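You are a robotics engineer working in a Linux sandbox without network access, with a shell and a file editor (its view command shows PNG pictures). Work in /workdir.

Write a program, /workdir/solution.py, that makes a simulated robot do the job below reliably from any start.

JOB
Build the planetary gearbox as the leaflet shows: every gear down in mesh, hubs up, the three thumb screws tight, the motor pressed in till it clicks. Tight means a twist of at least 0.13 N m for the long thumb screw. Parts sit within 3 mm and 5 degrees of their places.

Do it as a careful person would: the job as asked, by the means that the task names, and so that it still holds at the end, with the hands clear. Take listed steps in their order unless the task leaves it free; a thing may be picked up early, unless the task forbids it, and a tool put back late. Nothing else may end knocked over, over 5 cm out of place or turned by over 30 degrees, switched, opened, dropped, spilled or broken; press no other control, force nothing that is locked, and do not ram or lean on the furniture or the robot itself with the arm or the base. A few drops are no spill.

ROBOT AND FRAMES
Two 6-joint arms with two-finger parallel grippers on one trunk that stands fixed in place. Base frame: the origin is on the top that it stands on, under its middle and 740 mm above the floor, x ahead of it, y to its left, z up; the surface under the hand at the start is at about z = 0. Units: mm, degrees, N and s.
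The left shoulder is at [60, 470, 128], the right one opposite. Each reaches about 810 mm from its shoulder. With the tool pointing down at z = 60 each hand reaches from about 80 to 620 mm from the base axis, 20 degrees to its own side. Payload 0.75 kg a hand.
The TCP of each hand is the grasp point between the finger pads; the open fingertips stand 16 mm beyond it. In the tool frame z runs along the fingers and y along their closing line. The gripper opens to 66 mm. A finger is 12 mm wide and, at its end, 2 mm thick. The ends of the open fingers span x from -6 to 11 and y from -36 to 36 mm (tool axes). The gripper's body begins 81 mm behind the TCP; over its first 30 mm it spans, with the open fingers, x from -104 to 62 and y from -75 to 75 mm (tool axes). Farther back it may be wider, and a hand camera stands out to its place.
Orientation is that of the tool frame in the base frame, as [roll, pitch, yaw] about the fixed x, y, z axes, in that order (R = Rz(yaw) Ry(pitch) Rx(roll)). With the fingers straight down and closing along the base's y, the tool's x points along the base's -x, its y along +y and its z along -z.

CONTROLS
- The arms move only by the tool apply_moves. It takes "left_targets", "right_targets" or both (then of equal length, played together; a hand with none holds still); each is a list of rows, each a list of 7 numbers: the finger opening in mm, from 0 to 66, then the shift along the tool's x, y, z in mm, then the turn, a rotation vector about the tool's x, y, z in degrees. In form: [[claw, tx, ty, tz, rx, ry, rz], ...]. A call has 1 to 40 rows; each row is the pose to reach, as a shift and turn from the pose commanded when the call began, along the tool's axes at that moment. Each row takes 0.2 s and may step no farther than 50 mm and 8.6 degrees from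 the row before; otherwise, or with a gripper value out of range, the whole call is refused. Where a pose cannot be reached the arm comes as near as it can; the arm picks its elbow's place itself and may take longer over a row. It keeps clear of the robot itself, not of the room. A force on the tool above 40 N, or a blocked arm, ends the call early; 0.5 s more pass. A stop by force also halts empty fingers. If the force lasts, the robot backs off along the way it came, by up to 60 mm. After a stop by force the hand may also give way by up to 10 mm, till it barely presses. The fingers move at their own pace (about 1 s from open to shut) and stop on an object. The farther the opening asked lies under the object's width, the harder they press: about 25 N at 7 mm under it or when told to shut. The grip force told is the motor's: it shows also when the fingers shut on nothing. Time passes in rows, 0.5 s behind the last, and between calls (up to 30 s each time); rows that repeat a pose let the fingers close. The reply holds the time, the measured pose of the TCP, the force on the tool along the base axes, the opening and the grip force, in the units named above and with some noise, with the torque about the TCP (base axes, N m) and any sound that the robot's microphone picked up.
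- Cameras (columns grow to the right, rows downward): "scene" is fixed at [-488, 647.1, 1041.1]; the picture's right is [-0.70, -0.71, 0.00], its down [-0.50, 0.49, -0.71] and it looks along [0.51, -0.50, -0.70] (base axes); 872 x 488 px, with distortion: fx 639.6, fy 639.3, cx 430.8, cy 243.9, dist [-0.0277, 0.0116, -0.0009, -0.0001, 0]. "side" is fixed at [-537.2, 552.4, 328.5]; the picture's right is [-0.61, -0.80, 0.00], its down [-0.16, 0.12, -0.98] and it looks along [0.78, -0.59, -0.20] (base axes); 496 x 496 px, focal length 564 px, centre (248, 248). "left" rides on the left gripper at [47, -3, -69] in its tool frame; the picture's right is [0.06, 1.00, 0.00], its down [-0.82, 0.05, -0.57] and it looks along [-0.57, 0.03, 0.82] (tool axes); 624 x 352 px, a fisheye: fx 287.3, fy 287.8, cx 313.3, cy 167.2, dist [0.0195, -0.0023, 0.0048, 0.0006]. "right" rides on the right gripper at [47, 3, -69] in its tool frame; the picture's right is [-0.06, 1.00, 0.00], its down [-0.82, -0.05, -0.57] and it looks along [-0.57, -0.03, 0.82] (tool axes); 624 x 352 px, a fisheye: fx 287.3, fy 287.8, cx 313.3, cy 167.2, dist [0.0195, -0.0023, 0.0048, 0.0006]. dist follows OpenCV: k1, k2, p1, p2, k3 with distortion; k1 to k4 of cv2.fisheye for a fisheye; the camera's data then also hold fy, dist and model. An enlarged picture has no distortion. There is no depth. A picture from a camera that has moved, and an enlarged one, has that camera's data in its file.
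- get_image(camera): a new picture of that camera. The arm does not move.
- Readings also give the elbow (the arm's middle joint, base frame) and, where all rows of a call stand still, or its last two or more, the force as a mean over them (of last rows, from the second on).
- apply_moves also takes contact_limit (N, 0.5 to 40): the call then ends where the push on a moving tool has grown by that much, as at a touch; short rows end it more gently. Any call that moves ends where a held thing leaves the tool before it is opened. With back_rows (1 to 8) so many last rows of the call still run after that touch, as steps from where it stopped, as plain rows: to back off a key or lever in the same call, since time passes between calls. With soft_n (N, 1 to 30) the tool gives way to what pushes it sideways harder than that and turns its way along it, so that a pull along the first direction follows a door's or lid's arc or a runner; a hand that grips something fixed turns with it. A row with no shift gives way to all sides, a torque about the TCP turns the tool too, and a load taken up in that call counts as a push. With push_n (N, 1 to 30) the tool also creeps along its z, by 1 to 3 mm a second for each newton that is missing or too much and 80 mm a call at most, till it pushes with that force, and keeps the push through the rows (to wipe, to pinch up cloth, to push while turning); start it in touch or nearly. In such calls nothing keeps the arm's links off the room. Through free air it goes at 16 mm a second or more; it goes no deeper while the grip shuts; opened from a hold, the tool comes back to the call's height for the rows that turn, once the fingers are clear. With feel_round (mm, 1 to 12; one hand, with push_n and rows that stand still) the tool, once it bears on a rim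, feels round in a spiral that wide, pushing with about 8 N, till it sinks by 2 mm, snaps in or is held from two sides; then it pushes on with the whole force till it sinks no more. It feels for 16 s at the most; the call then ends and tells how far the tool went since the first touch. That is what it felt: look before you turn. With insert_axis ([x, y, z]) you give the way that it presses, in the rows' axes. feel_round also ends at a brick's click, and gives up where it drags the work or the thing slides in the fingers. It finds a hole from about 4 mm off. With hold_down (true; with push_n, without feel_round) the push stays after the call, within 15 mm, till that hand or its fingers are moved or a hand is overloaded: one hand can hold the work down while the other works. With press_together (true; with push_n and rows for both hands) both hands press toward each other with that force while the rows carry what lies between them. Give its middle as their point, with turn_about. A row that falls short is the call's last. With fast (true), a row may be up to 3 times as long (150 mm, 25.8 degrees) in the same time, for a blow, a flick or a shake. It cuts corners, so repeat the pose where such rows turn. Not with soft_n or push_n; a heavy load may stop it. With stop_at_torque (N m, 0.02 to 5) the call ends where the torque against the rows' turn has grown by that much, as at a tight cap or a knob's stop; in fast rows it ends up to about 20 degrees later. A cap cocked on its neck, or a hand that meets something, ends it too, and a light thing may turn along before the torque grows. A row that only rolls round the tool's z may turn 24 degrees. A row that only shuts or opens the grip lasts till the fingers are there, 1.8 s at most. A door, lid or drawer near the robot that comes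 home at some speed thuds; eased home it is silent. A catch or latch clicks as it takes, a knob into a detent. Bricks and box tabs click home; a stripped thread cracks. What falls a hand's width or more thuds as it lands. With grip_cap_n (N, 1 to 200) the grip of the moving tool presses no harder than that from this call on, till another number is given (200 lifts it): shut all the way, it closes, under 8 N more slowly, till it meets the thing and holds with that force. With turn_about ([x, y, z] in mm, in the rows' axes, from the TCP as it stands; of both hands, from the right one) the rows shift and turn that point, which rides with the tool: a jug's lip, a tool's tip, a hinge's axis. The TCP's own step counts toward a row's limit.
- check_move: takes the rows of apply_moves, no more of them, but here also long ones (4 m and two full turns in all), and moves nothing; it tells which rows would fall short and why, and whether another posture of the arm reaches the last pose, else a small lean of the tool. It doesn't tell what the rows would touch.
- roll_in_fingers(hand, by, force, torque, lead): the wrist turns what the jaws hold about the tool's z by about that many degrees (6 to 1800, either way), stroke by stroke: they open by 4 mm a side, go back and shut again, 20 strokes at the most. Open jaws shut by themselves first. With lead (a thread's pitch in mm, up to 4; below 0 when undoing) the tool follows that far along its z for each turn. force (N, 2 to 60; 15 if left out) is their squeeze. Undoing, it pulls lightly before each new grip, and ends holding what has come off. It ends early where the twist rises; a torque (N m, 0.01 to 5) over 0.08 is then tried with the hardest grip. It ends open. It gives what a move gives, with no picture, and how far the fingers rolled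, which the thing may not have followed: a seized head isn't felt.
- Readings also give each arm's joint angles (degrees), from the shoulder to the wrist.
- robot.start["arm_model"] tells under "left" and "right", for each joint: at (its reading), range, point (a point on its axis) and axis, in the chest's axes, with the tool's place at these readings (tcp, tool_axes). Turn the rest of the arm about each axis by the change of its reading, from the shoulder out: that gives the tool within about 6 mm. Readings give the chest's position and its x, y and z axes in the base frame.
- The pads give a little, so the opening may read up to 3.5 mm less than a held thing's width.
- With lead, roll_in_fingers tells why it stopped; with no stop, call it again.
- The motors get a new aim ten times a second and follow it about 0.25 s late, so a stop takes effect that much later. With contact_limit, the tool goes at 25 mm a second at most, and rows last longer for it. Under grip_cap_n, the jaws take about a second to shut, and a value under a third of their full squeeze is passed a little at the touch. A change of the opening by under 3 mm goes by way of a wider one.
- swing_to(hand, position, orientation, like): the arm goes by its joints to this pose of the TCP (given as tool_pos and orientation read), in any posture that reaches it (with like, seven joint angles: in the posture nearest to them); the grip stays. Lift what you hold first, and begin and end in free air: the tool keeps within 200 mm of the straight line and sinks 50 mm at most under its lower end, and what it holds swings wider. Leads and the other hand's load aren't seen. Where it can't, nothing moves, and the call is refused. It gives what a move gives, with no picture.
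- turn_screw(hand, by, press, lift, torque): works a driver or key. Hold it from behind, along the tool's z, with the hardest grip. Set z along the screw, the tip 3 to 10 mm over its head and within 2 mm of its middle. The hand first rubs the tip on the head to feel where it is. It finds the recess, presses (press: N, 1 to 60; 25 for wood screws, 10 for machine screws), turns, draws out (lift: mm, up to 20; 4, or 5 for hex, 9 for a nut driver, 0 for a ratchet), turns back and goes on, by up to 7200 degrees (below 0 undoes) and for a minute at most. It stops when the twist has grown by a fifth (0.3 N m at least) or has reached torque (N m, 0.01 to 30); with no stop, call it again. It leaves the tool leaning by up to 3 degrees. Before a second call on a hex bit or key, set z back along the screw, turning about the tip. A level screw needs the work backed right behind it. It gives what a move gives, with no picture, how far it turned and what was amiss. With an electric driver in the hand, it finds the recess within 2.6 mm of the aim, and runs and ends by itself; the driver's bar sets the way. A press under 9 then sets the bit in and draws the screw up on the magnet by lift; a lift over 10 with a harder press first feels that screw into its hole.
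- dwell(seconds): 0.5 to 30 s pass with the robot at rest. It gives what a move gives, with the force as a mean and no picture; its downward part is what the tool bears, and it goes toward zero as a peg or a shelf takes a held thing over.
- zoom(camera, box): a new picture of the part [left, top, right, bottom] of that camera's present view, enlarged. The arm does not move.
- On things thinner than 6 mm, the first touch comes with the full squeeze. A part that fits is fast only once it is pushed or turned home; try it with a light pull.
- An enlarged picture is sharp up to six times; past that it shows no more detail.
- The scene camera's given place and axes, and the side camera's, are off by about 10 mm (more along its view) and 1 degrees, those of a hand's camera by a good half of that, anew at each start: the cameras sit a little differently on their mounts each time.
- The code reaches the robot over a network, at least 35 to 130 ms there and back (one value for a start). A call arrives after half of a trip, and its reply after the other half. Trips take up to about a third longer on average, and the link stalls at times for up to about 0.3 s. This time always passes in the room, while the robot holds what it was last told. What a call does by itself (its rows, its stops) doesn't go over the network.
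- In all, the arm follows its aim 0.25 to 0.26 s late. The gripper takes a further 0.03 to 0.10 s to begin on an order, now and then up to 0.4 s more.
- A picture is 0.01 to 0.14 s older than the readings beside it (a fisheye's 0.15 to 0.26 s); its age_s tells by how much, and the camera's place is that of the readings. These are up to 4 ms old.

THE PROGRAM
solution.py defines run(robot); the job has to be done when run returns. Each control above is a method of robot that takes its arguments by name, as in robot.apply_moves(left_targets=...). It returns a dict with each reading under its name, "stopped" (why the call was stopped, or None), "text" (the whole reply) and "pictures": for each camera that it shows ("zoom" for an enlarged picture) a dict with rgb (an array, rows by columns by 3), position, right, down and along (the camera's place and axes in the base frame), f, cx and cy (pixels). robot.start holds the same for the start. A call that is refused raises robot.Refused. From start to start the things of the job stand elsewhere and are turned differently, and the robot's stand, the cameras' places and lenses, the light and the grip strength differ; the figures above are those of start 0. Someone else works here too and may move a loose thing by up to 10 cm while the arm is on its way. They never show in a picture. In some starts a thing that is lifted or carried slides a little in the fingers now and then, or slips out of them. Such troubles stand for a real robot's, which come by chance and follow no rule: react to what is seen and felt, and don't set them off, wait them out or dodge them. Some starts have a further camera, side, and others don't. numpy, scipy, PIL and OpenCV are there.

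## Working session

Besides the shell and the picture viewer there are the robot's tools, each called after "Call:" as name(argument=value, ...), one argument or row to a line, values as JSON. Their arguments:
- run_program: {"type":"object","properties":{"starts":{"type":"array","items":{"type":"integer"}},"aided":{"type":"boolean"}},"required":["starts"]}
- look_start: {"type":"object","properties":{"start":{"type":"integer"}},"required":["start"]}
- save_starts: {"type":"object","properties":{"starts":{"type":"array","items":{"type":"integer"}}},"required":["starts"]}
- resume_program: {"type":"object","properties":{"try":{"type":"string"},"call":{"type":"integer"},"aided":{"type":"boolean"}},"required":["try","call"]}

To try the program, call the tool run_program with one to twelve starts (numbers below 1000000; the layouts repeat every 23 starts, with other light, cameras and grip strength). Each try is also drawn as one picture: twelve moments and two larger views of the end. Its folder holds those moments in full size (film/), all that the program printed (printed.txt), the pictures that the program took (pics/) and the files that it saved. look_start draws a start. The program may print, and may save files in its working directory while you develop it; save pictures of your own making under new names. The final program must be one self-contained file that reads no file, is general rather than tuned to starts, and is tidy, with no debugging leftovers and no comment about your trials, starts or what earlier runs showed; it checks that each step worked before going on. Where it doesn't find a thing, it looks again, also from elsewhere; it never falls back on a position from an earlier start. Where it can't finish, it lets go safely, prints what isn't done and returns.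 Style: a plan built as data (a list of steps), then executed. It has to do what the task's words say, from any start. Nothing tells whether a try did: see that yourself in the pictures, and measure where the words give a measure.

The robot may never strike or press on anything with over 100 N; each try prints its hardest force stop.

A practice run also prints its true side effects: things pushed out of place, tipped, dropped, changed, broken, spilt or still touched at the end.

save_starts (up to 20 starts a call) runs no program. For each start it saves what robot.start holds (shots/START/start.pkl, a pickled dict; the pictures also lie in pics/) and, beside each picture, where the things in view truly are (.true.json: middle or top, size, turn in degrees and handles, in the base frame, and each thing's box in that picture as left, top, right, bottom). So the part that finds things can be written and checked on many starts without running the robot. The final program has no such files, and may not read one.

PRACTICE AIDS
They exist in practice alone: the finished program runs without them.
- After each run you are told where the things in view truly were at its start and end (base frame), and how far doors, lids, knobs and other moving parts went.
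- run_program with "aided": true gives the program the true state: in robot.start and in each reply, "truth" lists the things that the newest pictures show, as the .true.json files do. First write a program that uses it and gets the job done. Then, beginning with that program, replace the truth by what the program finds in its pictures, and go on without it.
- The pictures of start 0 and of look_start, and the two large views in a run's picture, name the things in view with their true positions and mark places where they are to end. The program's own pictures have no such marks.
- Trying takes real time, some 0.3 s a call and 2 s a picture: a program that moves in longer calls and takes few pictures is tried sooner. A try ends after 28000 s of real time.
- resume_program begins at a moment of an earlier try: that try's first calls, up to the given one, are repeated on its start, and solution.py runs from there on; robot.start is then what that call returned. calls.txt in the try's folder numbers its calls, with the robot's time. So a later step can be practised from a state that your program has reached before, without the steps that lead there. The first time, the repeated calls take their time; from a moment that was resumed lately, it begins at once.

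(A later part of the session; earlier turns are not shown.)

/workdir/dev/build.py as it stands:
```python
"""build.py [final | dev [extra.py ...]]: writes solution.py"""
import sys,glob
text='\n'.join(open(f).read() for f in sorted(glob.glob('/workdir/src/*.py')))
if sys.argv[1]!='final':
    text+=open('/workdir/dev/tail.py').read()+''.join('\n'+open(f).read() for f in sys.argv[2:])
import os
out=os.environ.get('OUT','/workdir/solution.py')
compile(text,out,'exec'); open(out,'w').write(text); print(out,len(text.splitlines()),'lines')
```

```bash
cd /workdir && cat src/70_build.py
```

```text
# ---------------------------------------------------------------- picking up and putting in

@dataclass
class Seat:
    """Where a part belongs, in the frame of the part that it sits on."""
    kind: Kind
    on: Kind
    at: tuple
    gates: tuple        # how high over its seat the part is when it meets each thing that guides it
    yaw: float = 0.0
    mesh: int = 0       # how far a gear must be turned for each degree that its carrier stands turned
    slack: float = 1.5  # how high over its seat it may be let go


AIMS = ((0, 0, 0), (0, 0, 0), (0.7, 0, 5), (-0.35, 0.6, -5), (-0.35, -0.6, 10), (0, 0, -10))
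TIGHT = 0.13        # N m
RUN_DOWN = -4.1     # a thumb screw's height over its seat once its collar bears on the lid
HOME = 1.3          # the most that the motor seems to stand over its seat once it has clicked


class Builder(Cell):
    """Moves parts from the table into the gearbox."""

    # seats

    def last(self, kind):
        return next(p for p in reversed(self.built) if p.kind is kind)

    def part_in(self, seat):
        spot = carry(self.last(seat.on).place(), seat.at)
        return min((p for p in self.built if p.kind is seat.kind), key=lambda p: norm(p.place()[:3, 3] - spot))

    def poses_in(self, seat):
        """The poses that the part may have in its seat, in the frame of the part under it."""
        carrier = yaw_of(self.belief.between(self.stand, self.last(seat.on))[0])
        yaw = seat.yaw + wrap(seat.mesh * carrier, 30)
        return [flat(*seat.at, yaw + a) for a in np.arange(0, 359, seat.kind.shape.period or 15)]

    def offset(self, part, seat):
        """How the part stands off its seat: the shift, and the tilt."""
        T = self.belief.between(self.last(seat.on), part)[0]
        return T[:3, 3] - seat.at, tilt_of(T)

    def gap(self, part, seat):
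        return self.offset(part, seat)[0][2]

    # picking up

    def grips(self, arm, part):
        """The grips that have room where the part lies, the least awkward first: (hold, lean, the tool in the part's frame)."""
        kind, place, options = part.kind, part.place(), []
        for hold, lean in itertools.product(kind.holds, {*range(-180, 180, 10), *kind.leans}):
            for grip in hold.grips(lean):
                take = place @ grip
                if lean_of(take) < 62 and abs(take[2, 1]) < 0.45:
                    cost = (lean - kind.leans[0]) ** 2 if lean in kind.leans else 100 ** 2 + (lean - max(kind.leans)) ** 2
                    cost += 2 * max(0, lean_of(take) - 25) ** 2 + 4000 * kind.holds.index(hold)
                    cost += 2000 * sum(norm(turn_vector(R.T @ take[:3, :3])) < 0.5 for R in self.failed)
                    options.append((50 * cost + arm.strain(raised(take, 60)) + (200 * take[2, 1]) ** 2, hold, lean, grip))
        floor = min(BOARD, kind.shape.span(place)[0])
        for _, hold, lean, grip in sorted(options, key=lambda option: option[0]):
            take = place @ grip
            if (finger_shape(round(hold.width + 3)).room_to(kind.shape, inv(grip)) > 0.3
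                    and self.room(take, hold.width + 3, floor, part) > 0.5
                    and all(self.room(raised(take, up), hold.wide, floor) > 1 for up in (0, 12, 30))):
                yield hold, lean, grip

    def choose_grip(self, arm, part, seat):
        """A hold, the tool's pose in the part's frame, and the way that the hand faces over the seat. That is None where
        the part lies so that it must be set upright first."""
        kind, base, spare = part.kind, self.last(seat.on).place(), None
        for hold, lean, grip in itertools.islice(self.grips(arm, part), 60):
            take, usual = part.place() @ grip, (hold, lean) == (kind.holds[0], kind.leans[0])
            puts = [base @ T @ grip for T in self.poses_in(seat)] if hold is kind.holds[0] and lean in kind.leans else []
            if (puts or not spare) and arm.reaches([raised(take, 60), take], hold.wide):
                spare = spare or (hold, grip, None)
                for put in sorted(puts, key=arm.strain)[:3]:
                    if ((usual or self.room(put, hold.width + 6, BOARD) > 1) and arm.strain(raised(put, 40)) < 100 ** 2
                            and arm.reaches([raised(put, seat.gates[0] + 15), put], hold.wide)):
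                        return hold, grip, facing_of(put)
        if not spare:
            raise Trouble(f"the {kind.name} is out of reach")
        return spare

    def resight(self, arm, part):
        """Sees a loose part anew. One that is gone from its place is forgotten."""
        if not self.seek(arm, part, (spread((1, 1, 0.3), 0.3, 1.5), spread((7, 7, 1), 0.5, 20))):
            self.loose.remove(part)
            raise Trouble(f"the {part.kind.name} is no longer where it was")

    @staticmethod
    def overlap(part, T):
        """How far the part stands up past the fingertips at that pose of the tool."""
        return part.kind.shape.span(part.place())[1] - carry(T, TIP)[2]

    def pick(self, part, seat):
        kind, arm = part.kind, self.arm_at(part.middle()[1])
        self.last_seen[kind] = part.middle()
        arm.hold, grip, arm.facing = self.choose_grip(arm, part, seat)
        over = self.overlap(part, part.place() @ grip)
        arm.opening = arm.hold.wide
        self.failed.append((part.place() @ grip)[:3, :3])
        self.travel(arm, raised(part.place() @ grip, over + 22), rest=4)
        self.resight(arm, part)
        arm.settle(raised(part.place() @ grip, over + 2), 1.2, rest=4)
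        self.resight(arm, part)
        goal = raised(part.place() @ grip, 0.4)
        arm.settle(goal, 0.8, height=0.6, tries=6)
        if norm(arm.miss(goal)) < 2.5:
            arm.grip(arm.hold.width - 12, grip_cap_n=200)
        if not (arm.holds() and abs(arm.width + 1 - arm.hold.width) < 3.5):
            arm.grip(arm.hold.wide)
            arm.rise_to(goal[2, 3] + over + 10)
            raise Trouble(f"the fingers did not get round the {kind.name}")
        self.loose.remove(part)
        self.holders += part.holder()
        arm.held, arm.clicked = part, False
        part.hang_on(arm.tool)
        part.loosen(spread((0.7, 0.7, 0.3), 1, 2), about=carry(inv(part.local), TIP))
        arm.move(raised(arm.place(), kind.draw + 12), rest=4, step=8)
        self.inspect(arm)
        self.failed.pop()
        return arm

    def inspect(self, arm):
        """Sees how the part sits in the fingers."""
        part, doubts = arm.held, (spread(0.3, 0.7, 0.5), spread(2.5, 5, 6), spread(4, 10, 10))
        if not (arm.holds() and self.seek(arm, part, doubts, 1.1, carry(inv(part.local), TIP))):
            raise Trouble(f"the {part.kind.name} is not to be seen in the fingers")

    # putting in

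    def goal_in(self, arm, seat, aim=(0, 0, 0)):
        """The tool's pose at which the held part sits in its seat, or is shifted and turned a little from there."""
        base, aside = self.last(seat.on).place(), flat(*aim[:2], 0, aim[2] if seat.mesh else 0)
        return min((base @ T @ aside @ inv(arm.held.local) for T in self.poses_in(seat)),
                   key=lambda T: abs(wrap(facing_of(T) - arm.facing)))

    def lower(self, arm, seat):
        """Lowers the held part past one guide after the other; tells whether it got past them."""
        free = arm.push
        for depth in [gate - 7 for gate in seat.gates if gate > 12] + [-2.5]:
            for _ in range(4):
                arm.sink(self.gap(arm.held, seat) - depth)
                if self.gap(arm.held, seat) < depth + (3 if depth > 0 else 1.5) or arm.push > free + 3.5:
                    break
            if depth > 0 and self.gap(arm.held, seat) > depth + 4:
                return False
        return True

    def insert(self, arm, seat):
        part = arm.held
        for aim in AIMS:
            self.travel(arm, raised(self.goal_in(arm, seat), seat.gates[0] + 9), rest=4)
            self.inspect(arm)
            self.look_at_work(arm)
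            arm.settle(raised(self.goal_in(arm, seat, aim), seat.gates[0] + 3), 0.45, part.local[:3, 3])
            if self.lower(arm, seat):
                self.inspect(arm)
                self.look_at_work(arm)
                if self.gap(part, seat) < seat.slack:
                    return
        raise Trouble(f"the {seat.kind.name} does not go in")

    def let_go(self, arm, opening, parent=None):
        part, arm.held = arm.held, None
        part.hang_on(parent)
        part.loosen(spread(0.7, 1, 3 if part.kind.shape.period < 100 else 1.5))
        arm.grip(opening)
        arm.move(raised(arm.place(), self.overlap(part, arm.place()) + 14), rest=4, step=6)
        return part

    def sits(self, arm, part, seat):
        """Looks whether the part sits in its seat. If not, it counts as loose again, or as not yet found."""
        self.built.append(part)
        margin = 1.1 if part.kind.radius > 28 else 1.25
        seen = self.look(arm, part, margin)
        if not seen:
            self.travel(arm, tips_at(*carry(part.place(), (0, 0, part.kind.height + 18)), facing_of(arm.place())), rest=4)
            seen = self.seek(arm, part, (spread(0.1, 0.1, 0.1), spread(2.5, 4, 10), spread(5, 8, 30)), margin)
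        shift, tilt = self.offset(part, seat)
        if seen and shift[2] < seat.slack and norm(shift[:2]) < 2.5 and tilt < 4:
            return True
        self.built.remove(part)
        self.forget(part)
        if seen:
            part.hang_on(None)
            self.loose.append(part)
        return False

    def fit_part(self, seat):
        arm = self.pick(self.find(seat.kind), seat)
        if arm.facing is None:
            raise Trouble(f"the {seat.kind.name} has not been got upright")
        self.insert(arm, seat)
        part = self.let_go(arm, arm.hold.width + 6, self.last(seat.on))
        seated = self.sits(arm, part, seat)
        self.look_at_work(arm)
        if not seated:
            raise Trouble(f"the {seat.kind.name} does not sit in its place")

    # the thumb screws

    def over_screw(self, arm, screw, depth, facing=None):
        """The tool's pose with its axis on the screw's and the fingertips that far down its head."""
        facing = facing_of(arm.place()) if facing is None else facing
        return tips_at(*carry(screw.place(), (0, 0, SCREW.height - depth)), facing) @ pose(p=(TIP[0] - 0.3, 0, 0))

    def see_screw(self, arm, screw):
        if not self.seek(arm, screw, (spread((0.4, 0.4, 0.7), 0.2, 20), spread(2.5, 0.5, 20))):
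            raise Trouble("the thumb screw is not to be seen")

    def straddle(self, arm, screw):
        """Brings the open fingers round the screw's head, as deep as the lid's frame allows."""
        self.see_screw(arm, screw)
        room = self.belief.between(self.last(LID), screw)[0][2, 3] + SCREW.height - LID.height
        x, y, z = carry(inv(arm.place()) @ screw.place(), (0, 0, SCREW.height))
        if not (-1.2 < x < 2.2 and abs(y) < 1.4 and 4 < TIP[2] - z < room + 1.5):
            arm.settle(self.over_screw(arm, screw, min(7.0, room)), 0.6, height=0.8, tries=8)
            arm.relax()

    def tighten(self, seat):
        """Runs the screw down with a light grip, then turns it with the hardest grip till the twist is reached."""
        screw = self.part_in(seat)
        arm = self.arm_at(screw.place()[1, 3])
        wide = arm.opening = SCREW.holds[0].width + 5.5
        self.travel(arm, self.over_screw(arm, screw, -15, -30 * arm.sign), rest=4)
        self.look_at_work(arm)
        try:
            for _ in range(10):
                arm.roll_to(-160, wide)
                self.straddle(arm, screw)
                left = self.gap(screw, seat) - RUN_DOWN
                if left < 0:
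                    break
                if arm.roll_to(160, 0, 1.5, 23 if left > 0.9 else 12, grip_cap_n=16, stop_at_torque=0.07) and left < 1.3:
                    break
            for _ in range(4):
                arm.roll_to(min(0.0, arm.roll()), wide)
                self.straddle(arm, screw)
                reached = arm.roll_to(arm.roll() + 110, 0, step=5, grip_cap_n=200, stop_at_torque=TIGHT + 0.02)
                arm.roll_to(arm.roll() + 40, 0, step=4)
                self.see_screw(arm, screw)
                if reached and self.gap(screw, seat) < RUN_DOWN + 0.4:
                    return
            raise Trouble("the thumb screw does not get tight")
        finally:
            arm.grip(wide)
            arm.rise_to(arm.place()[2, 3] + 25)
            arm.roll_to(0, wide)

    # the motor

    def press_home(self, seat):
        """Unless the motor has clicked home already, presses on it with the fingertips till it does."""
        motor, arm = self.part_in(seat), self.active

        def above(height):
            return tips_at(*carry(motor.place(), (0, 0, MOTOR.height + height)), arm.facing)

        for force in (15, 25, 30):
            if arm.clicked and self.gap(motor, seat) < HOME:
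                return
            arm.opening = 20.0
            self.travel(arm, above(20), rest=4)
            arm.settle(above(2), 1.0)
            arm.press(force)
            self.travel(arm, above(20), rest=4)
            self.look_at_work(arm)
            motor.loosen(spread((0.5, 0.5, 3), 1.5, 1))
            self.look(arm, motor)
        if self.gap(motor, seat) > HOME:
            raise Trouble("the motor does not click home")

    # troubles

    def set_downs(self, arm):
        """The tool's poses at which the held part touches down, the best first: into its holder, or as near to upright as
        it stays. With each come the poses that the hand needs there, now and to take the part again."""
        kind, grip = arm.held.kind, inv(arm.held.local)
        homes = [(other, T) for other, T in self.homes if T[1, 3] * arm.sign > 0]
        options = [(0, [T @ flat(yaw=a) @ grip]) for other, T in homes if other is kind and kind.holder for a in range(0, 360, 30)]
        spots = [np.r_[(A[:2, 3] + B[:2, 3]) / 2, BOARD] for (_, A), (_, B) in itertools.combinations_with_replacement(homes, 2)]
        taken = np.vstack([carry(T, shape.points[::9]) for shape, T in self.things(spots[0], 999)] + [np.zeros(3)])
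        low, high = np.min(spots, axis=0) - 30, np.max(spots, axis=0) + 30
        roomy = sorted(spots, key=lambda spot: -min(*norm((taken - spot)[:, :2], axis=1), *(spot - low)[:2], *(high - spot)[:2]))
        for spot, facing, lean in itertools.product(roomy[:6], range(-150, 151, 30), range(-60, 61, 4)):
            R = pose((tips_at(0, 0, 0, facing, lean) @ arm.held.local)[:3, :3])
            poses = [pose(p=spot) @ kind.shape.resting(R, kind.middle) @ grip]
            if kind.lies:
                poses.append(tips_at(*spot[:2], 30, math.degrees(math.atan2(-R[1, 2], -R[0, 2])), -40))
            options.append((20 + abs(tilt_of(R) - kind.lies), poses))
        options.sort(key=lambda option: option[0] + max(arm.strain(raised(T, 60)) for T in option[1]) / 2000)
        return [poses for _, poses in options]

    def set_down(self, arm):
        """Sets the held part down on its board and forgets it, as it may tip over or right itself."""
        part, kind, wide = arm.held, arm.held.kind, arm.hold.wide
        for goal, *later in self.set_downs(arm):
            place = goal @ part.local
            others = [(shape, T) for shape, T in self.things(place[:3, 3], 200) if norm(T[:3, 3] - place[:3, 3]) > 4]
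            if (all(self.room(T, wide, BOARD) > 0.5 for T in (goal, *later))
                    and all(kind.shape.room_to(shape, inv(place) @ T) > 4 for shape, T in others)
                    and all(arm.reaches([raised(T, 60), T], wide) for T in (goal, *later))):
                break
        else:
            raise Trouble(f"there is no room to set the {kind.name} down")
        self.travel(arm, raised(goal, kind.draw + 12), rest=4)
        arm.settle(raised(goal, kind.draw + 4), 0.8, part.local[:3, 3])
        free = arm.push
        for _ in range(4):
            arm.sink(arm.miss(goal)[2] + 1)
            if arm.push > free + 3.5 or arm.miss(goal)[2] < 0.5:
                break
        self.forget(self.let_go(arm, wide))

    def forget(self, part):
        """The part has fallen somewhere near to where it was last known."""
        self.last_seen[part.kind], self.upset = part.middle(), True

    def recover(self, seat):
        """Empties the hands after a trouble. Tells whether the part has slipped out of them into its seat."""
        for arm in self.arms.values():
            if arm.held and arm.holds():
                self.set_down(arm)
            elif arm.held:
                part = self.let_go(arm, arm.hold.width + 6, self.last(seat.on))
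                self.forget(part)
                if norm(self.offset(part, seat)[0][:2]) < 25:
                    part.local = min(self.poses_in(seat), key=lambda T: abs(wrap(yaw_of(T) - yaw_of(part.local))))
                    return self.sits(arm, part, seat)
        return False

    def carry_out(self, act, seat):
        trouble, tries, self.failed = None, 12, []
        while tries > 0:
            try:
                if trouble and self.recover(seat):
                    return None
                if isinstance(trouble, Lost):
                    self.find_work()
                return act(self, seat)
            except Trouble as latest:
                trouble, tries = latest, tries - (4 if isinstance(latest, Missing) else 1)
        raise trouble

    def withdraw(self):
        """Leaves the hands empty and clear of the work."""
        for arm in 3 * [self.active] if self.active else ():
            with contextlib.suppress(Trouble):
                if arm.held and arm.holds():
                    self.set_down(arm)
                return self.park(arm)
```

```bash
cd /workdir && python3 dev/build.py dev dev/x_drop.py dev/x_steps.py && (time SEED=1 timeout 560 python3 dev/mock.py) 2>&1 | tail -8; grep -c . /tmp/mock/log.txt; grep "TROUBLE" /tmp/mock/log.txt | head
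```

```text
/workdir/solution.py 2223 lines
The gearbox is built.
cpu 22
ok

real	0m17.884s
user	0m21.779s
sys	0m0.240s
451
```

```bash
cd /workdir && cat src/60_cell.py
```

```text
# ---------------------------------------------------------------- seeing and getting about

VANTAGES = ((170, 150), (190, 310), (70, 335), (70, 190), (150, 360), (30, 260), (110, 100), (270, 230), (270, 60))
GAUGING = ((0, 0, 134, 0, 0), (0, 30, 114, -70, 0), (10, -40, 104, 35, 12), (0, 110, 154, -50, -10))


def hull(part):
    """Points of the base frame that enclose the part."""
    ring = [polar(part.kind.radius, a) for a in range(0, 360, 30)]
    return carry(part.place(), [[0, 0, -part.kind.below], *([x, y, z] for x, y in ring for z in (0, part.kind.height))])


def keep_off(way, point, centre, distance):
    """Bends the way so that this point of the tool comes no nearer to an upright axis than it need."""
    rays = [(carry(T, point) - centre) * (1, 1, 0) for T in way]
    least = min(distance, norm(rays[0]), norm(rays[-1]))
    return [pose(p=ray * max(0.0, least / norm(ray) - 1)) @ T for T, ray in zip(way, rays)]


class Cell:
    """The two arms and all that they know of the table."""

    def __init__(self, robot):
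        self.belief = Belief()
        self.arms = {side: Arm(robot, side, self.belief) for side in ("left", "right")}
        self.stand = Part(self.belief, STAND, None, flat(180), spread(0.3, 0.05, 0))
        self.loose, self.built, self.holders, self.active = [], [self.stand], [], None
        self.homes, self.last_seen, self.failed, self.front, self.upset = [], {}, [], 999.0, False

    def things(self, near, distance, without=None):
        """The shapes and poses of what stands within that distance of a point."""
        things = [(p.kind.shape, p.place()) for p in self.built + self.loose if p is not without]
        things += self.holders + [holder for p in self.loose for holder in p.holder()]
        return [(shape, T) for shape, T in things if norm(T[:2, 3] - near[:2]) < distance]

    # seeing

    def blur(self, frame, node, shape):
        """The errors of a fit that its edges do not show: those of the lens and of the model."""
        middle = shape.points.mean(0)
        eye = inv(self.belief.between(frame, node)[0])[:3, 3] - middle
        angle = math.degrees(0.08 / norm(shape.points - middle, axis=1).mean())
        noise = spread(0.05 + 0.0003 * norm(eye), angle, angle)
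        noise[:3, :3] += 0.003 ** 2 * np.outer(eye, eye)
        return adjoint(pose(p=middle)) @ noise @ adjoint(pose(p=middle)).T

    def screens(self, arm, place, without=None):
        """What may hide a thing at that place from the arm's camera."""
        back = inv(arm.camera.place())
        things = self.things((place + inv(back))[:3, 3] / 2, 150, without)
        things += [(p.kind.shape, p.place()) for p in [arm.held] if p not in (None, without)]
        return [(finger_shape(round(arm.width)), back @ arm.place(), 1.5), *((shape, back @ T, 0.6) for shape, T in things)]

    def observe(self, arm, view, part, least=0.33):
        """Fits the part to the picture and learns from it, if it is there. A surprise is put down to the part's moving."""
        shape, others = part.kind.shape, self.screens(arm, part.place(), part)
        T, noise = self.belief.between(arm.camera, part)[0], self.blur(arm.camera, part, shape)
        doubt = self.belief.doubt(arm.camera, part) + noise
        fit = view.locate(shape, T, doubt, others)
        if fit.beats(0.2) and fit.score < 0.5 and shape.period > 100:
            other = view.locate(shape, T, doubt + spread(0, 0, 25), others)
            fit = other if other.beats(fit.score + 0.1) else fit
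        if not fit.beats(least):
            return False
        change = untwist(inv(T) @ fit.T)
        if change @ np.linalg.solve(doubt, change) > 4.5 ** 2:
            part.loosen(np.diag(change ** 2))
            if part in self.built:
                shift, yaw = norm(change[:2]), math.degrees(change[5]) * (part.kind in (RING, LID))
                self.stand.loosen(spread((shift, shift, 0), 0, yaw))
            fit = view.fit(shape, T, doubt + np.diag(change ** 2), others, fit.T)
        self.belief.learn(arm.camera, part, fit, noise)
        return True

    def look(self, arm, part, margin=1.25, least=0.33):
        return self.observe(arm, arm.picture(hull(part), margin), part, least)

    def seek(self, arm, part, doubts, margin=1.25, about=(0, 0, 0)):
        """Looks for the part at its place, and then farther and farther from it."""
        for doubt in doubts:
            part.loosen(doubt, about)
            if self.look(arm, part, margin):
                return True
        return False

    def look_at_work(self, arm):
        """Sees the gearbox anew, and what the hand holds over it."""
        covers = [p for p in self.built if p.kind in (BLUE, GREEN, LID)]
        marks = [p for p in self.built if p.kind in (STAND, RING) or p in covers[-1:]]
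        for part in marks[1:]:
            part.loosen(spread(0.07, 0.1, 2 if part.kind in (BLUE, GREEN) else 0.15))
        top = marks[-1].place()[2, 3] + marks[-1].kind.height
        frame = carry(self.stand.place(), [[*polar(60, a), z] for a in range(0, 360, 30) for z in (top - 25, top)])
        for shift, turned_by, margin in ((0.2, 0.15, 1.0), (4, 3, 1.1), (14, 8, 1.5), (35, 12, 2.5)):
            self.stand.loosen(spread((shift, shift, 0), 0, turned_by))
            view = arm.picture(frame, margin)
            if any([self.observe(arm, view, part, 0.33 if shift < 5 else 0.4) for part in marks[::-1]]):
                return shift < 5 or self.look_at_work(arm)
        raise Lost("the gearbox is not to be seen")

    @staticmethod
    def plan(arm, view, level, known=()):
        """The picture laid flat at that height, without the fingers and the known things."""
        fingers = [carry(arm.place(), corners) for corners in finger_shape(66).corners]
        return Plan(view, arm.camera.place(), level, [*known, *fingers])

    def spot(self, arm, view, kind):
        """Adds the parts of that kind which the picture shows and which are not yet known."""
        camera = arm.camera.place()
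        known = [carry(p.place(), p.kind.shape.points) for p in self.built + self.loose]
        for score, x, y, yaw in self.plan(arm, view, kind.rests + kind.level, known).spot(kind.outline, self.missing(kind) + 2):
            if self.missing(kind) < 1 or score < (0.18 if kind.outline.colour else 0.3):
                break
            if any(norm(p.place()[:2, 3] - (x, y)) < 14 for p in self.loose):
                continue
            place = flat(x, y, kind.rests, yaw)
            ray = carry(inv(place), camera[:3, 3]) - (0, 0, kind.level)
            doubt = spread(2, 0.7, 120)
            doubt[:3, :3] += 5 ** 2 * np.outer(ray, ray) / ray[2] ** 2
            others = self.screens(arm, place)
            if kind.holder:
                others.append((holder_shape(*kind.holder), inv(camera) @ place, 2))
            fit = view.locate(kind.shape, inv(camera) @ place, doubt, others)
            if fit.beats(0.25) and (not kind.outline.colour or view.painted_share(kind.shape, fit.T) > 0.4):
                self.admit(arm, kind, fit, doubt * np.r_[np.ones(5), 0.002], kind.sure)

    def admit(self, arm, kind, fit, doubt, least, viewpoints=()):
        """Adds the part that the fit shows, if a closer picture bears it out, and so does one from each further viewpoint."""
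        part = Part(self.belief, kind, arm.camera, fit.T, doubt)
        part.hang_on(None)
        if not self.look(arm, part, 1.5, least):
            return
        for T in viewpoints:
            self.travel(arm, T, rest=4)
            part.loosen(spread(3, 6, 6), kind.middle)
            if not self.look(arm, part, 1.5, least):
                return
        self.loose.append(part)

    def leads(self, arm, view, kind):
        """Where the picture suggests that a fallen part lies, on the table or on the gearbox: (x, y, the level under it)."""
        eye, fell, colour = arm.camera.place()[:3, 3], self.last_seen[kind], kind.outline.colour
        known = [carry(T, shape.points) for shape, T in self.things(fell, 999) if colour in (None, shape.colour)]
        heaps = self.plan(arm, view, BOARD + 10, known).heaps(colour, kind.radius, 14)
        heaps = sorted(heaps, key=lambda heap: -heap[0] / (300 + norm(heap[1:] - fell[:2])))
        points = [np.array([x, y, BOARD + 10]) for score, x, y in heaps if score > 0.03 and self.on_table(x, y)][:3]
        top = np.r_[self.stand.middle()[:2], max(p.middle()[2] for p in self.built if p.kind is not SCREW) + 12]
        leads = [(x, y, BOARD / 2) for x, y, _ in points]
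        for point in [*points, top] if norm(fell[:2] - top[:2]) < 100 else []:
            over = point + (point - eye) * (top[2] - point[2]) / (point[2] - eye[2])
            leads += [over - (0, 0, 10)] * int(norm(over - top) < 70)
        return leads

    def on_table(self, x, y):
        """Whether that place lies clear of the leaflet, the trunk and the feet of the arms."""
        feet = [arm.chain.points[0][:2] for arm in self.arms.values()]
        return x < self.front + 20 and math.hypot(x, y) > 60 and all(norm(foot - (x, y)) > 125 for foot in feet)

    def viewpoints(self, arm, x, y, z):
        """The poses with the open fingers at that point, or over it, that the arm can take."""
        for T in sorted((tips_at(x, y, z, yaw) for yaw in range(-140, 141, 70)), key=arm.strain):
            T = raised(T, max(0.0, self.clear_height(arm, T) - T[2, 3]))
            if self.room(T, 66, BOARD) > 0 and arm.reaches([T], 66):
                yield T

    def identify(self, kind, x, y, level):
        """Adds the part that lies about there, any way up, if pictures from two sides show one."""
        arm, ground = self.arm_at(y), flat(x, y, level)
        arm.opening = 66.0
        viewpoints = self.viewpoints(arm, x, y, level + 15 + 2 * kind.size)
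        for T in itertools.islice(viewpoints, 1):
            self.travel(arm, T, rest=4)
            view = arm.picture(carry(ground, [(*polar(1.7 * kind.size, a), 15) for a in range(0, 360, 45)]))
            fit = view.search(kind, inv(arm.camera.place()) @ ground, self.screens(arm, ground))
            if fit.beats(0.31 if kind.outline.colour else 0.44):
                self.admit(arm, kind, fit, spread(4, 4, 4), 0.34, itertools.islice(viewpoints, 1))

    def hunt(self, x, y, kind, followed):
        """Looks round that place for a part that has fallen. No lead is followed more than twice."""
        for lead in self.leads(*self.overlook(x, y), kind):
            if self.missing(kind) > 0 and sum(norm(np.subtract(lead, other)) < 25 for other in followed) < 2:
                followed.append(lead)
                with contextlib.suppress(Trouble):
                    self.identify(kind, *lead)

    def missing(self, kind):
        held = [arm.held for arm in self.arms.values() if arm.held]
        return kind.count - sum(p.kind is kind for p in self.built + self.loose + held)

    def overlook(self, x, y):
        """A wide picture from high over that place."""
        arm = self.arm_at(y)
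        arm.opening = 66.0
        self.travel(arm, min((tips_at(x, y, 195, yaw * arm.sign, 20) for yaw in (0, -40, -80)), key=arm.strain), rest=4)
        return arm, arm.picture(carry(arm.camera.place(), [[-0.62, -0.62, 1], [0.62, 0.62, 1]] * np.array(100)), 1.0)

    def scan(self, x, y):
        arm, view = self.overlook(x, y)
        for kind in LOOSE:
            if self.missing(kind) > 0:
                self.spot(arm, view, kind)

    def find(self, kind):
        """The loose part of that kind that is nearest to the stand; looks round if any is not known."""
        near = self.last_seen.setdefault(kind, self.stand.middle())[:2]
        best, followed = np.clip(near - (40, 0), (70, -330), (270, 330)), []
        places = [(x, sign * y) for x, y in VANTAGES for sign in (1, -1)] + [tuple(best)] * int(norm(best) > 150)
        for x, y in sorted(places, key=lambda place: (place[1] * near[1] < 0, norm(place - best))):
            with contextlib.suppress(Trouble):
                if self.missing(kind) > 0 and self.upset and kind is not BEARING:
                    self.hunt(x, y, kind, followed)
                if self.missing(kind) > 0:
                    self.scan(x, y)
        parts = [p for p in self.loose if p.kind is kind]
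        if not parts:
            self.upset = bool(self.homes)
            raise Missing(f"no {kind.name} is to be seen")
        return min(parts, key=lambda p: norm(p.place()[:2, 3] - self.stand.place()[:2, 3]))

    # getting about

    def arm_at(self, y):
        """The arm on that side, with the other one out of its way."""
        arm = self.arms["left" if y > 0 else "right"]
        if self.active not in (None, arm):
            self.park(self.active)
        self.active = arm
        return arm

    def park(self, arm):
        self.travel(arm, tips_at(200, 320 * arm.sign, 205))

    def clear_height(self, arm, T):
        """The height of the TCP at which the hand, at that pose, passes over everything with what it holds."""
        points = [BODY.points[::2], finger_shape(round(arm.opening)).points[::6]]
        if arm.held:
            points.append(carry(arm.held.local, arm.held.kind.shape.points[::3]))
        points = carry(T, np.vstack(points))
        lift = 56 - points[:, 2].min()
        for shape, place in self.things(T[:3, 3], 330):
            solid = carry(place, shape.points)
            middle = solid.mean(0)
            over = norm(points[:, :2] - middle[:2], axis=1) < norm(solid[:, :2] - middle[:2], axis=1).max() + 25
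            lift = (solid[:, 2].max() - points[over, 2]).max(initial=lift)
        return T[2, 3] + lift + 16

    def room(self, T, opening, floor, without=None):
        """How far the hand, at that pose, keeps from the table, the leaflet and all that is known."""
        fingers, body = finger_shape(round(opening)), carry(T, BODY.points)
        room = min(fingers.span(T)[0] - floor, body[:, 2].min() - BOARD, (self.front + 0.6 * body[:, 2] - body[:, 0]).min())
        for shape, place in self.things(T[:3, 3], 260, without):
            if room > 0:
                room = min(room, BODY.room_to(shape, inv(T) @ place) - 3, fingers.room_to(shape, inv(T) @ place))
        return room

    def travel(self, arm, goal, rest=0):
        """Goes up, across and down to the goal, round the trunk and over all that is known."""
        if not arm.pinned:
            arm.rise_to(max(arm.place()[2, 3] + 8, self.clear_height(arm, arm.place())))
            arm.swing(raised(arm.place(), 4))
        start = arm.place()
        halfway = arm.halfway(start, goal)
        way = [start, *between(start, halfway, 18), *between(halfway, goal, 18)]
        way = keep_off(keep_off(way, WRIST, arm.chain.points[1], 195), (0, 0, 0), (0, 0, 0), 145)
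        run = np.cumsum([0] + [norm(B[:2, 3] - A[:2, 3]) for A, B in zip(way, way[1:])])
        if run[-1] < 12:
            return arm.follow(way[1:], rest)
        needs = np.array([self.clear_height(arm, T) for T in way])
        needs[[0, -1]] = np.maximum(needs[[0, -1]], (start[2, 3], goal[2, 3]))
        rising = np.maximum.accumulate(needs)
        heights = np.minimum(rising, np.maximum.accumulate(needs[::-1])[::-1])
        heights = (heights[None] - 0.9 * np.abs(run[None] - run[:, None])).max(1)
        way = [raised(T, z - T[2, 3]) for T, z in zip(way, heights)]
        arm.follow([*between(start, way[0], 15), *way, *between(way[-1], goal, 15)], rest)

    # getting to know the robot and the table

    def gauge_camera(self, arm):
        """Finds how the camera sits on the hand, from where it sees the fingers."""
        good = 0
        for opening in (46, 62, 30, 54, 38):
            arm.grip(opening, rest=3)
            shape = finger_shape(opening)
            view = arm.picture(carry(arm.place(), [[3, side * (opening / 2 + 16), 5] for side in (-1, 1)]), 1.2)
            T, noise = self.belief.between(arm.camera, arm.fingers)[0], self.blur(arm.camera, arm.fingers, shape)
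            fit = view.locate(shape, T, self.belief.doubt(arm.camera, arm.fingers) + noise)
            if fit.score > 0.68:
                self.belief.learn(arm.camera, arm.fingers, fit, noise)
                good += 1
            else:
                arm.camera.loosen(spread(4, 0.2, 0.2))
            if good == 2:
                return
        raise Trouble(f"the {arm.side} camera does not show the fingers")

    def find_work(self):
        """Finds the gearbox, or its bare stand, from high above."""
        mark = [p for p in self.built if p.kind in (STAND, RING, LID)][-1]
        kind, z, yaw = mark.kind, mark.place()[2, 3], yaw_of(mark.place())
        for place in ((150, 40), (150, -40), (230, 60), (230, -60)):
            arm, view = self.overlook(*place)
            camera = arm.camera.place()
            for _, x, y, _ in self.plan(arm, view, z + kind.level).spot(kind.outline, 2):
                fit = view.locate(kind.shape, inv(camera) @ flat(x, y, z, yaw), spread((5, 5, 8), 3, 120), self.screens(arm, camera)[:1])
                if fit.score > STAND.sure:
                    found = upright(camera @ fit.T) @ self.belief.between(mark, self.stand)[0]
                    self.stand.local = flat(*found[:2, 3], 0, yaw_of(found))
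                    return self.stand.loosen(spread((25, 25, 0), 0, 5))
        raise Lost("the stand is not to be seen")

    def gauge_arm(self, arm):
        """Finds how far the joints stand off their readings, from views of the stand in different postures."""
        (x, y), misses = self.stand.place()[:2, 3], 0
        for dx, dy, z, yaw, lean in GAUGING:
            self.travel(arm, tips_at(x + dx, y + arm.sign * dy, z, arm.sign * yaw, lean), rest=4)
            if not self.look(arm, self.stand, 0.9):
                self.stand.loosen(spread((3, 3, 0), 0, 2))
                misses += 1
        if misses > 1:
            raise Lost("the stand is not to be seen")

    def survey(self, _):
        """Gauges the cameras and the arms, and finds the stand and the parts."""
        for arm in self.arms.values():
            arm.swing(tips_at(200, 320 * arm.sign, 205))
            self.gauge_camera(arm)
        self.find_work()
        for sign in (self.active.sign, -self.active.sign):
            self.gauge_arm(self.arm_at(sign))
            for x, y in VANTAGES[:4]:
                self.scan(x, sign * y)
        for kind in LOOSE:
            self.last_seen[kind] = next((p for p in self.loose if p.kind is kind), self.stand).middle()
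            self.find(kind)
        self.homes = [(p.kind, upright(p.place())) for p in self.loose]
        self.front = max(hull(p)[:, 0].max() for p in self.loose) + 30
```

```bash
cd /workdir && cat src/50_arm.py src/40_belief.py
```

```text
# ---------------------------------------------------------------- an arm with its gripper and camera

class Trouble(Exception):
    """A step did not work."""


class Missing(Trouble):
    """A part is nowhere to be seen."""


class Lost(Trouble):
    """The gearbox is not where it was."""


def read_pose(reply, side):
    return pose(Rotation.from_euler("xyz", reply[side + "_orientation"], degrees=True).as_matrix(), reply[side + "_tool_pos"])


def camera_pose(picture):
    axes = np.transpose([picture[key] for key in ("right", "down", "along")])
    return pose(Rotation.from_matrix(axes).as_matrix(), picture["position"])


def between(A, B, step=25.0, degrees=5.5):
    """The poses on the straight way from A to B, without A."""
    spin = turn_vector(B[:3, :3] @ A[:3, :3].T)
    n = max(1, math.ceil(max(norm(B[:3, 3] - A[:3, 3]) / step, math.degrees(norm(spin)) / degrees)))
    return [pose(turn(spin * k) @ A[:3, :3], A[:3, 3] + k * (B[:3, 3] - A[:3, 3])) for k in np.arange(1, n + 1) / n]


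def raised(T, height):
    return pose(p=(0, 0, height)) @ T


def facing_of(T):
    return yaw_of(T @ DOWN)


def lean_of(T):
    return tilt_of(T @ DOWN)


class Arm:
    PLAY = adjoint(pose(p=WRIST)) @ spread(0.25, 0.13, 0.25) @ adjoint(pose(p=WRIST)).T
    LINK = 303.0
    ELBOW_ROOM = {"left": 220.0, "right": 130.0}    # a wall stands behind the right arm

    def __init__(self, robot, side, belief):
        self.robot, self.side, self.sign = robot, side, 1 if side == "left" else -1
        self.lens, self.chain = robot.start["pictures"][side], Chain(belief, robot.start, side)
        self.tool = Node(belief, self.chain, np.eye(4), self.PLAY)
        self.fingers = Node(belief, self.tool, np.eye(4), spread(0.1, 0.1, 0.1))
        self.command = self.reading = read_pose(robot.start, side)
        self.mount = inv(self.reading) @ camera_pose(self.lens)
        self.camera = Node(belief, self.tool, self.mount, spread((5, 5, 9), 0.6, 0.6))
        self.opening, self.held, self.hold, self.facing, self.pinned, self.clicked = 66.0, None, None, 0.0, False, False
        self.bias, self.heading, self.pressing = np.zeros(6), np.zeros(6), 0.0
        self.read(robot.start)

    def ask(self, control, **arguments):
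        try:
            return getattr(self.robot, control)(**arguments)
        except self.robot.Refused as refusal:
            raise Trouble(f"the robot refused {control}: {refusal}") from None

    def read(self, reply):
        self.reply, self.width = reply, reply[self.side + "_width"]
        self.clicked |= any(sound in str(reply.get("heard")) for sound in ("snap", "click"))
        self.push = reply.get(self.side + "_mean force", reply[self.side + "_contact_force"])[2]
        self.track(read_pose(reply, self.side), np.radians(reply[self.side + "_joint angles"])[Chain.USED])

    def track(self, reading, joints):
        moved = untwist(inv(self.reading) @ reading)
        self.reading, self.chain.q = reading, self.chain.inverse(reading, joints)
        self.tool.fade(math.exp(-0.02 - norm(moved[:3]) / 80 - norm(moved[3:]) / 0.3), self.PLAY)

    def place(self):
        return self.tool.place()

    def joints_for(self, goal, near=None):
        return self.chain.readings_for(goal @ inv(self.tool.local), self.chain.q if near is None else near)

    def lead(self, q):
        """How far the motors' aim must lie ahead of the joints, against weight and friction."""
        load = max(0.35, self.chain.levers(q)[1])
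        weight, friction = np.array([0, -1.15 * load, -0.38, 0, 0, 0]), np.array([0.1, 0.85 * load, 0.23, 0.2, 0.15, 0.08])
        return np.radians(weight + friction * self.heading) + self.bias

    def rows(self, commands, opening=None):
        steps = [untwist(inv(self.command) @ C) for C in commands]
        return {self.side + "_targets": [[opening or self.opening, *v[:3].tolist(), *np.degrees(v[3:]).tolist()] for v in steps]}

    def send(self, commands, exact=True, **options):
        """Gives the motors these aims, in as few calls as can be."""
        commands = [C for A, B in zip([self.command, *commands], commands) for C in between(A, B, 48, 8.3)]
        while commands:
            batch = list(itertools.takewhile(lambda C: norm(untwist(inv(self.command) @ C)[3:]) < 2, commands[:40]))
            del commands[:len(batch)]
            self.read(self.ask("apply_moves", **self.rows(batch), **options))
            self.command = batch[-1]
            fault = self.reply["stopped"] or self.fell_short()
            if fault:
                self.halted()
                if exact or self.reply["stopped"]:
                    raise Trouble(f"the {self.side} arm did not get through: {fault}")
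                return

    def fell_short(self):
        return next((why for key, why in self.reply.items() if "out of reach" in key), None)

    def halted(self):
        """After a stop the arm holds itself where it is, and rows count from there."""
        self.command, self.heading, self.pressing, self.pinned = self.reading, np.zeros(6), 0.0, False
        self.bias = self.bias - self.lead(self.chain.q)

    def rise_to(self, height):
        for _ in range(4):
            if self.place()[2, 3] < height - 4:
                self.send([raised(self.command, height - self.place()[2, 3])], exact=False)

    def follow(self, goals, rest=0):
        """Takes the tool through these true poses."""
        if min(map(self.elbow_room, goals)) < min(0.0, self.elbow_room(self.place())):
            raise Trouble(f"the {self.side} elbow would come too near the wall")
        q, commands = self.chain.q, []
        for goal in goals:
            q, before = self.joints_for(goal, q), q
            self.heading = np.where(np.abs(q - before) > math.radians(0.02), np.sign(q - before), self.heading)
            commands.append(self.chain.forward(q + self.lead(q))[0])
        self.send(commands + commands[-1:] * rest)

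    def move(self, goal, rest=0, step=25.0):
        self.follow(between(self.place(), goal, step), rest)

    def swing(self, goal):
        """Goes there by the joints, which also tells anew what the motors aim at."""
        self.heading, self.bias = np.zeros(6), np.zeros(6)
        q = np.clip(self.joints_for(goal), *(self.chain.limits + (0.08, -0.08)).T)
        aim = self.chain.forward(q + self.lead(q))[0]
        angles = Rotation.from_matrix(aim[:3, :3]).as_euler("xyz", degrees=True)
        self.read(self.ask("swing_to", hand=self.side, position=aim[:3, 3].tolist(), orientation=angles.tolist(),
                           like=np.degrees(np.insert(q, 2, 0)).tolist()))
        self.command, self.pinned = aim, True
        if self.reply["stopped"]:
            self.halted()
            raise Trouble(f"the {self.side} arm did not get through: {self.reply['stopped']}")

    def miss(self, goal, point=TIP):
        """How far that point of the tool is from where the goal puts it."""
        return carry(self.place(), point) - carry(goal, point)

    def arrive(self, goal, point, rest):
        """Brings that point of the tool straight down onto its goal. A slight swivel about it keeps all joints
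        sliding, so that their friction is the same each time and the miss can be learnt."""
        spot = carry(goal, point)
        outward = (spot - self.chain.points[0]) * (1, 1, 0)
        start = pose(turn(outward / norm(outward) * math.radians(1.3)), spot + (0, 0, 12)) @ pose(p=-spot) @ goal
        self.follow([*between(self.place(), start), start, *between(start, goal, 4.5)], rest)
        if self.push > 12 and self.miss(goal)[2] > 2:
            self.rise_to(self.place()[2, 3] + 15)
            raise Trouble(f"the {self.side} hand has met something")
        if self.push < 9:
            miss = self.joints_for(goal) - self.chain.q
            self.bias = np.clip(self.bias + np.interp(norm(self.miss(goal)), (1.5, 4), (0.35, 0.9)) * miss, -0.04, 0.04)

    def settle(self, goal, tolerance, point=TIP, height=1.5, tries=12, rest=2):
        """Arrives again and again till the miss is small, asking a little less each time."""
        for attempt in range(tries):
            self.arrive(goal, point, rest)
            miss = self.miss(goal, point) / (1 + 0.12 * attempt)
            if norm(miss[:2]) < tolerance and abs(miss[2]) < height:
                return

    def sink(self, depth, step=3.0, rest=3):
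        """Goes on straight down from where the tool is, with the motors' aim as far ahead as it is now."""
        q, start = self.chain.q, self.place()
        ahead = self.chain.inverse(self.command, q) - q
        commands = [self.chain.forward(self.joints_for(goal) + ahead)[0] for goal in between(start, raised(start, -depth), step)]
        self.send(commands + commands[-1:] * rest)

    def relax(self):
        """Takes the friction's share out of the motors' aim, so that the hand does not creep on."""
        self.heading = np.zeros(6)
        self.send([self.chain.forward(self.chain.q + self.lead(self.chain.q))[0]])

    def grip(self, opening, rest=1, **options):
        self.opening = float(np.clip(opening, 0, 66))
        self.send([self.command] * (1 + rest), exact=False, **options)

    def holds(self):
        return self.width > self.opening + 2.5

    def roll(self):
        """How far the last joint has turned the hand clockwise from its middle."""
        return -self.sign * math.degrees(self.chain.q[5])

    def roll_to(self, degrees, opening, press=0.0, step=23.0, **options):
        """Sets the fingers and turns the last joint to that angle, pressing down meanwhile. Tells if a torque ended it."""
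        by = min(degrees, 160) - self.roll()
        count, shift = max(1, math.ceil(abs(by) / step)), press - self.pressing
        rows = [[opening, 0, 0, 0, 0, 0, 0]] * 2 + [[opening, 0, 0, shift, 0, 0, by * k / count] for k in range(count + 1)]
        self.read(self.ask("apply_moves", **{self.side + "_targets": rows}, **options))
        self.command, self.opening, self.pressing = self.command @ flat(z=shift, yaw=by), opening, press
        stopped = self.reply["stopped"] or self.fell_short()
        if stopped:
            self.halted()
            if "torque" not in stopped:
                raise Trouble(f"the {self.side} hand did not get round: {stopped}")
        return bool(stopped)

    def press(self, force):
        """Pushes along the fingers with that force for a moment."""
        self.read(self.ask("apply_moves", **self.rows([self.command] * 16), push_n=force))
        self.halted()

    def bearings(self, T):
        """The direction of the arm at that pose of the tool, and how far the hand is turned from it (degrees)."""
        x, y, _ = carry(T, WRIST) - self.chain.points[1]
        direction = math.degrees(math.atan2(y, x))
        return direction, wrap(facing_of(T) - direction)

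    def halfway(self, A, B):
        """The pose between two others, on the way round that keeps the last joint off its ends."""
        half = flat(yaw=(sum(self.bearings(B)) - sum(self.bearings(A))) / 2)[:3, :3]
        first, second = half @ A[:3, :3], half.T @ B[:3, :3]
        return pose(turn(turn_vector(second @ first.T) / 2) @ first, (A[:3, 3] + B[:3, 3]) / 2)

    def strain(self, T):
        """How awkward a pose is: by the turn of the hand, the stretch of the arm and the room behind the elbow."""
        wrist, roll = carry(T, WRIST) - self.chain.points[1], self.bearings(T)[1]
        excess = np.array([2.5 * (norm(wrist) - 530), 3 * (150 - norm(wrist[:2])), 6 * (abs(roll) - 150),
                           6 * (25 - self.elbow_room(T))])
        return wrap(facing_of(T) + 10 * self.sign) ** 2 + (excess.clip(0) ** 2).sum()

    def elbow_room(self, T):
        """How much farther the elbow may swing outward at that pose of the tool."""
        wrist = carry(T, WRIST) - self.chain.points[1]
        rise = math.atan2(wrist[2], norm(wrist[:2])) + math.acos(min(1.0, norm(wrist) / (2 * self.LINK)))
        return self.ELBOW_ROOM[self.side] - self.sign * self.LINK * math.cos(rise) * wrist[1] / norm(wrist[:2])

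    def reaches(self, goals, opening):
        """Whether the arm can go through these poses, and a little past the last, without meeting its limits or the robot."""
        inward = min((axis[:2] - goals[-1][:2, 3] for axis in (np.zeros(3), self.chain.points[0])), key=norm)
        q, commands = self.joints_for(self.halfway(self.place(), goals[0])), []
        for goal in [*goals, flat(*6 * inward / norm(inward), -8) @ goals[-1]]:
            q = self.joints_for(goal, q)
            leeway = np.ptp(self.chain.limits, axis=1) / 2 - np.abs(q - self.chain.limits.mean(1))
            if leeway.min() < 0.1 or q[4] < 0.35 or self.elbow_room(goal) < 3:
                return False
            commands.append(self.chain.forward(q)[0])
        return not any("fall short" in key for key in self.ask("check_move", **self.rows(commands, opening)))

    def picture(self, points, margin=1.1):
        """An enlarged picture that holds these points of the base frame."""
        seen = carry(inv(self.camera.place()), points)
        seen = seen[:, :2] / np.maximum(seen[:, 2:], 10)
        (u, v), half = (seen.max(0) + seen.min(0)) / 2, np.clip(margin * np.ptp(seen, axis=0).max() / 2, 0.19, 0.8)
        u, v = np.clip(u, half - 1.3, 1.3 - half), np.clip(v, -0.55, 0.55)
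        lens = np.array([[self.lens["f"], 0, self.lens["cx"]], [0, self.lens["fy"], self.lens["cy"]], [0, 0, 1]])
        left, middle, right = cv2.fisheye.distortPoints(np.array([[[u - half, v], [u, v], [u + half, v]]]), lens,
                                                        np.array(self.lens["dist"], float))[0]
        rows, columns = self.lens["rgb"].shape[:2]
        y = float(np.clip((left[1] + 2 * middle[1] + right[1]) / 4, 11, rows - 11))
        box = [max(0.0, float(left[0])), y - 10, min(float(columns), float(right[0])), y + 10]
        picture = self.ask("zoom", camera=self.side, box=box)["pictures"]["zoom"]
        self.track(camera_pose(picture) @ inv(self.mount), self.chain.q)
        return View(picture)

# ---------------------------------------------------------------- what is believed of the world

class Belief:
    """A Kalman filter over a tree of frames: the arms with their errors, the cameras and the parts."""

    def __init__(self):
        self.nodes, self.P = [], np.zeros((0, 0))

    def enter(self, node, covariance):
        node.slots = slice(len(self.P), len(self.P) + len(covariance))
        self.nodes.append(node)
        self.P = block_diag(self.P, covariance)

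    def between(self, frame, node):
        """The node's pose in the frame (None: the base), and how its small motions follow from the state's."""
        if frame is None:
            return node.place(), node.slopes()
        T = inv(frame.place()) @ node.place()
        return T, node.slopes() - adjoint(inv(T)) @ frame.slopes()

    def doubt(self, frame, node):
        A = self.between(frame, node)[1]
        return A @ self.P @ A.T

    def learn(self, frame, node, fit, noise):
        """Takes in a fit that was made with this belief, widened by the noise, as its prior."""
        moved = np.zeros(len(self.P))
        for _ in range(3):
            T, A = self.between(frame, node)
            total = self.P @ A.T @ np.linalg.solve(A @ self.P @ A.T + noise, untwist(inv(T) @ fit.T) + A @ moved)
            for other in self.nodes:
                other.shift((total - moved)[other.slots])
            moved = total
        link = self.P @ A.T
        self.P = self.P - link @ np.linalg.solve(np.eye(6) + fit.information @ (A @ link + noise), fit.information) @ link.T
        self.P = (self.P + self.P.T) / 2

    def assume(self, frame, node, T, covariance):
        """Takes in that the node lies at that pose in the frame."""
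        now, prior, information = self.between(frame, node)[0], self.doubt(frame, node), inv(covariance)
        best = now @ twist(prior @ np.linalg.solve(prior + covariance, untwist(inv(now) @ T)))
        self.learn(frame, node, Fit(best, information, 1.0, 0), 1e-12 * np.eye(6))


class Node:
    """A frame that is fixed to its parent, with an uncertain pose."""

    def __init__(self, belief, parent, local, covariance):
        self.belief, self.parent, self.local = belief, parent, local
        belief.enter(self, covariance)

    def place(self):
        return self.parent.place() @ self.local if self.parent else self.local

    def slopes(self):
        A = adjoint(inv(self.local)) @ self.parent.slopes() if self.parent else np.zeros((6, len(self.belief.P)))
        A[:, self.slots] += np.eye(6)
        return A

    def shift(self, change):
        self.local = self.local @ twist(change)

    def loosen(self, covariance, about=(0, 0, 0)):
        """It may have moved."""
        A = adjoint(pose(p=about))
        self.belief.P[self.slots, self.slots] += A @ covariance @ A.T

    def fade(self, keep, covariance):
        """Forgets all but that share of what was learnt about its departure from the parent."""
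        self.local = twist(keep * untwist(self.local))
        self.belief.P[self.slots] *= keep
        self.belief.P[:, self.slots] *= keep
        self.loosen((1 - keep ** 2) * covariance)

    def hang_on(self, parent):
        """From now on it moves with that frame."""
        change = np.eye(len(self.belief.P))
        self.local, change[self.slots] = self.belief.between(parent, self)
        self.parent, self.belief.P = parent, change @ self.belief.P @ change.T


class Part(Node):
    def __init__(self, belief, kind, parent, local, covariance):
        super().__init__(belief, parent, local, covariance)
        self.kind = kind

    def middle(self):
        return carry(self.place(), self.kind.middle)

    def holder(self):
        """The shape and pose of what it stands in, as a list, if it is of a kind that needs one."""
        stands = self.kind.holder and tilt_of(self.place()) < 10
        return [(holder_shape(*self.kind.holder), self.place())] if stands else []


class Chain:
    """An arm's six joints: its model, its readings, and how far the joints truly stand off these."""

    USED = [0, 1, 3, 4, 5, 6]

    def __init__(self, belief, start, side):
        model, chest = start["arm_model"][side], np.array(start["chest position"])
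        axes = np.array(model["axis"])[self.USED]
        self.axes, self.points = axes / norm(axes, axis=1, keepdims=True), np.array(model["point"])[self.USED] + chest
        self.zero, self.limits = np.radians(model["at"])[self.USED], np.radians(model["range"])[self.USED]
        self.home = pose(Rotation.from_matrix(np.transpose(model["tool_axes"])).as_matrix(), model["tcp"] + chest)
        self.q, self.errors = self.zero, np.zeros(8)
        self.belief, self.parent = belief, Node(belief, None, np.eye(4), spread(0.5, 0.15, 0.01))
        belief.enter(self, np.diag(np.radians([1.5, 0.5, 0.5, 3, 2.5, 3, 0.4, 0.6]) ** 2))

    def forward(self, q):
        """The tool's pose, and its motion in the base frame for a turn of each joint."""
        T, axes, points = np.eye(4), [], []
        for axis, point, angle in zip(self.axes, self.points, q - self.zero):
            axes.append(T[:3, :3] @ axis)
            points.append(carry(T, point))
            R = turn(axis * angle)
            T = T @ pose(R, point - R @ point)
        T = T @ self.home
        return T, np.vstack([np.cross(axes, T[:3, 3] - points).T, np.transpose(axes)])

    def inverse(self, goal, q):
        for _ in range(40):
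            T, J = self.forward(q)
            change = np.linalg.lstsq(J, np.r_[goal[:3, 3] - T[:3, 3], turn_vector(goal[:3, :3] @ T[:3, :3].T)], rcond=None)[0]
            q = q + change / max(1.0, np.abs(change).max() / 0.3)
            if np.abs(change).max() < 1e-5:
                break
        return q

    def levers(self, q):
        """How far the hand's weight acts from each joint, in half metres."""
        return -self.forward(q)[1][2] / 500

    def offsets(self, q):
        """The matrix that turns the errors (a fixed offset a joint, and the sag of two) into angles."""
        return np.c_[np.eye(6), np.diag(self.levers(q))[:, 1:3]]

    def place(self):
        return self.parent.place() @ self.forward(self.q + self.offsets(self.q) @ self.errors)[0]

    def slopes(self):
        T, J = self.forward(self.q + self.offsets(self.q) @ self.errors)
        A = adjoint(inv(T)) @ self.parent.slopes()
        A[:, self.slots] += adjoint(pose(T[:3, :3].T)) @ J @ self.offsets(self.q)
        return A

    def shift(self, change):
        self.errors = self.errors + change

    def readings_for(self, goal, near):
        """The joint readings at which the tool truly has that pose."""
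        q = self.inverse(inv(self.parent.place()) @ goal, near)
        return q - self.offsets(q) @ self.errors
```

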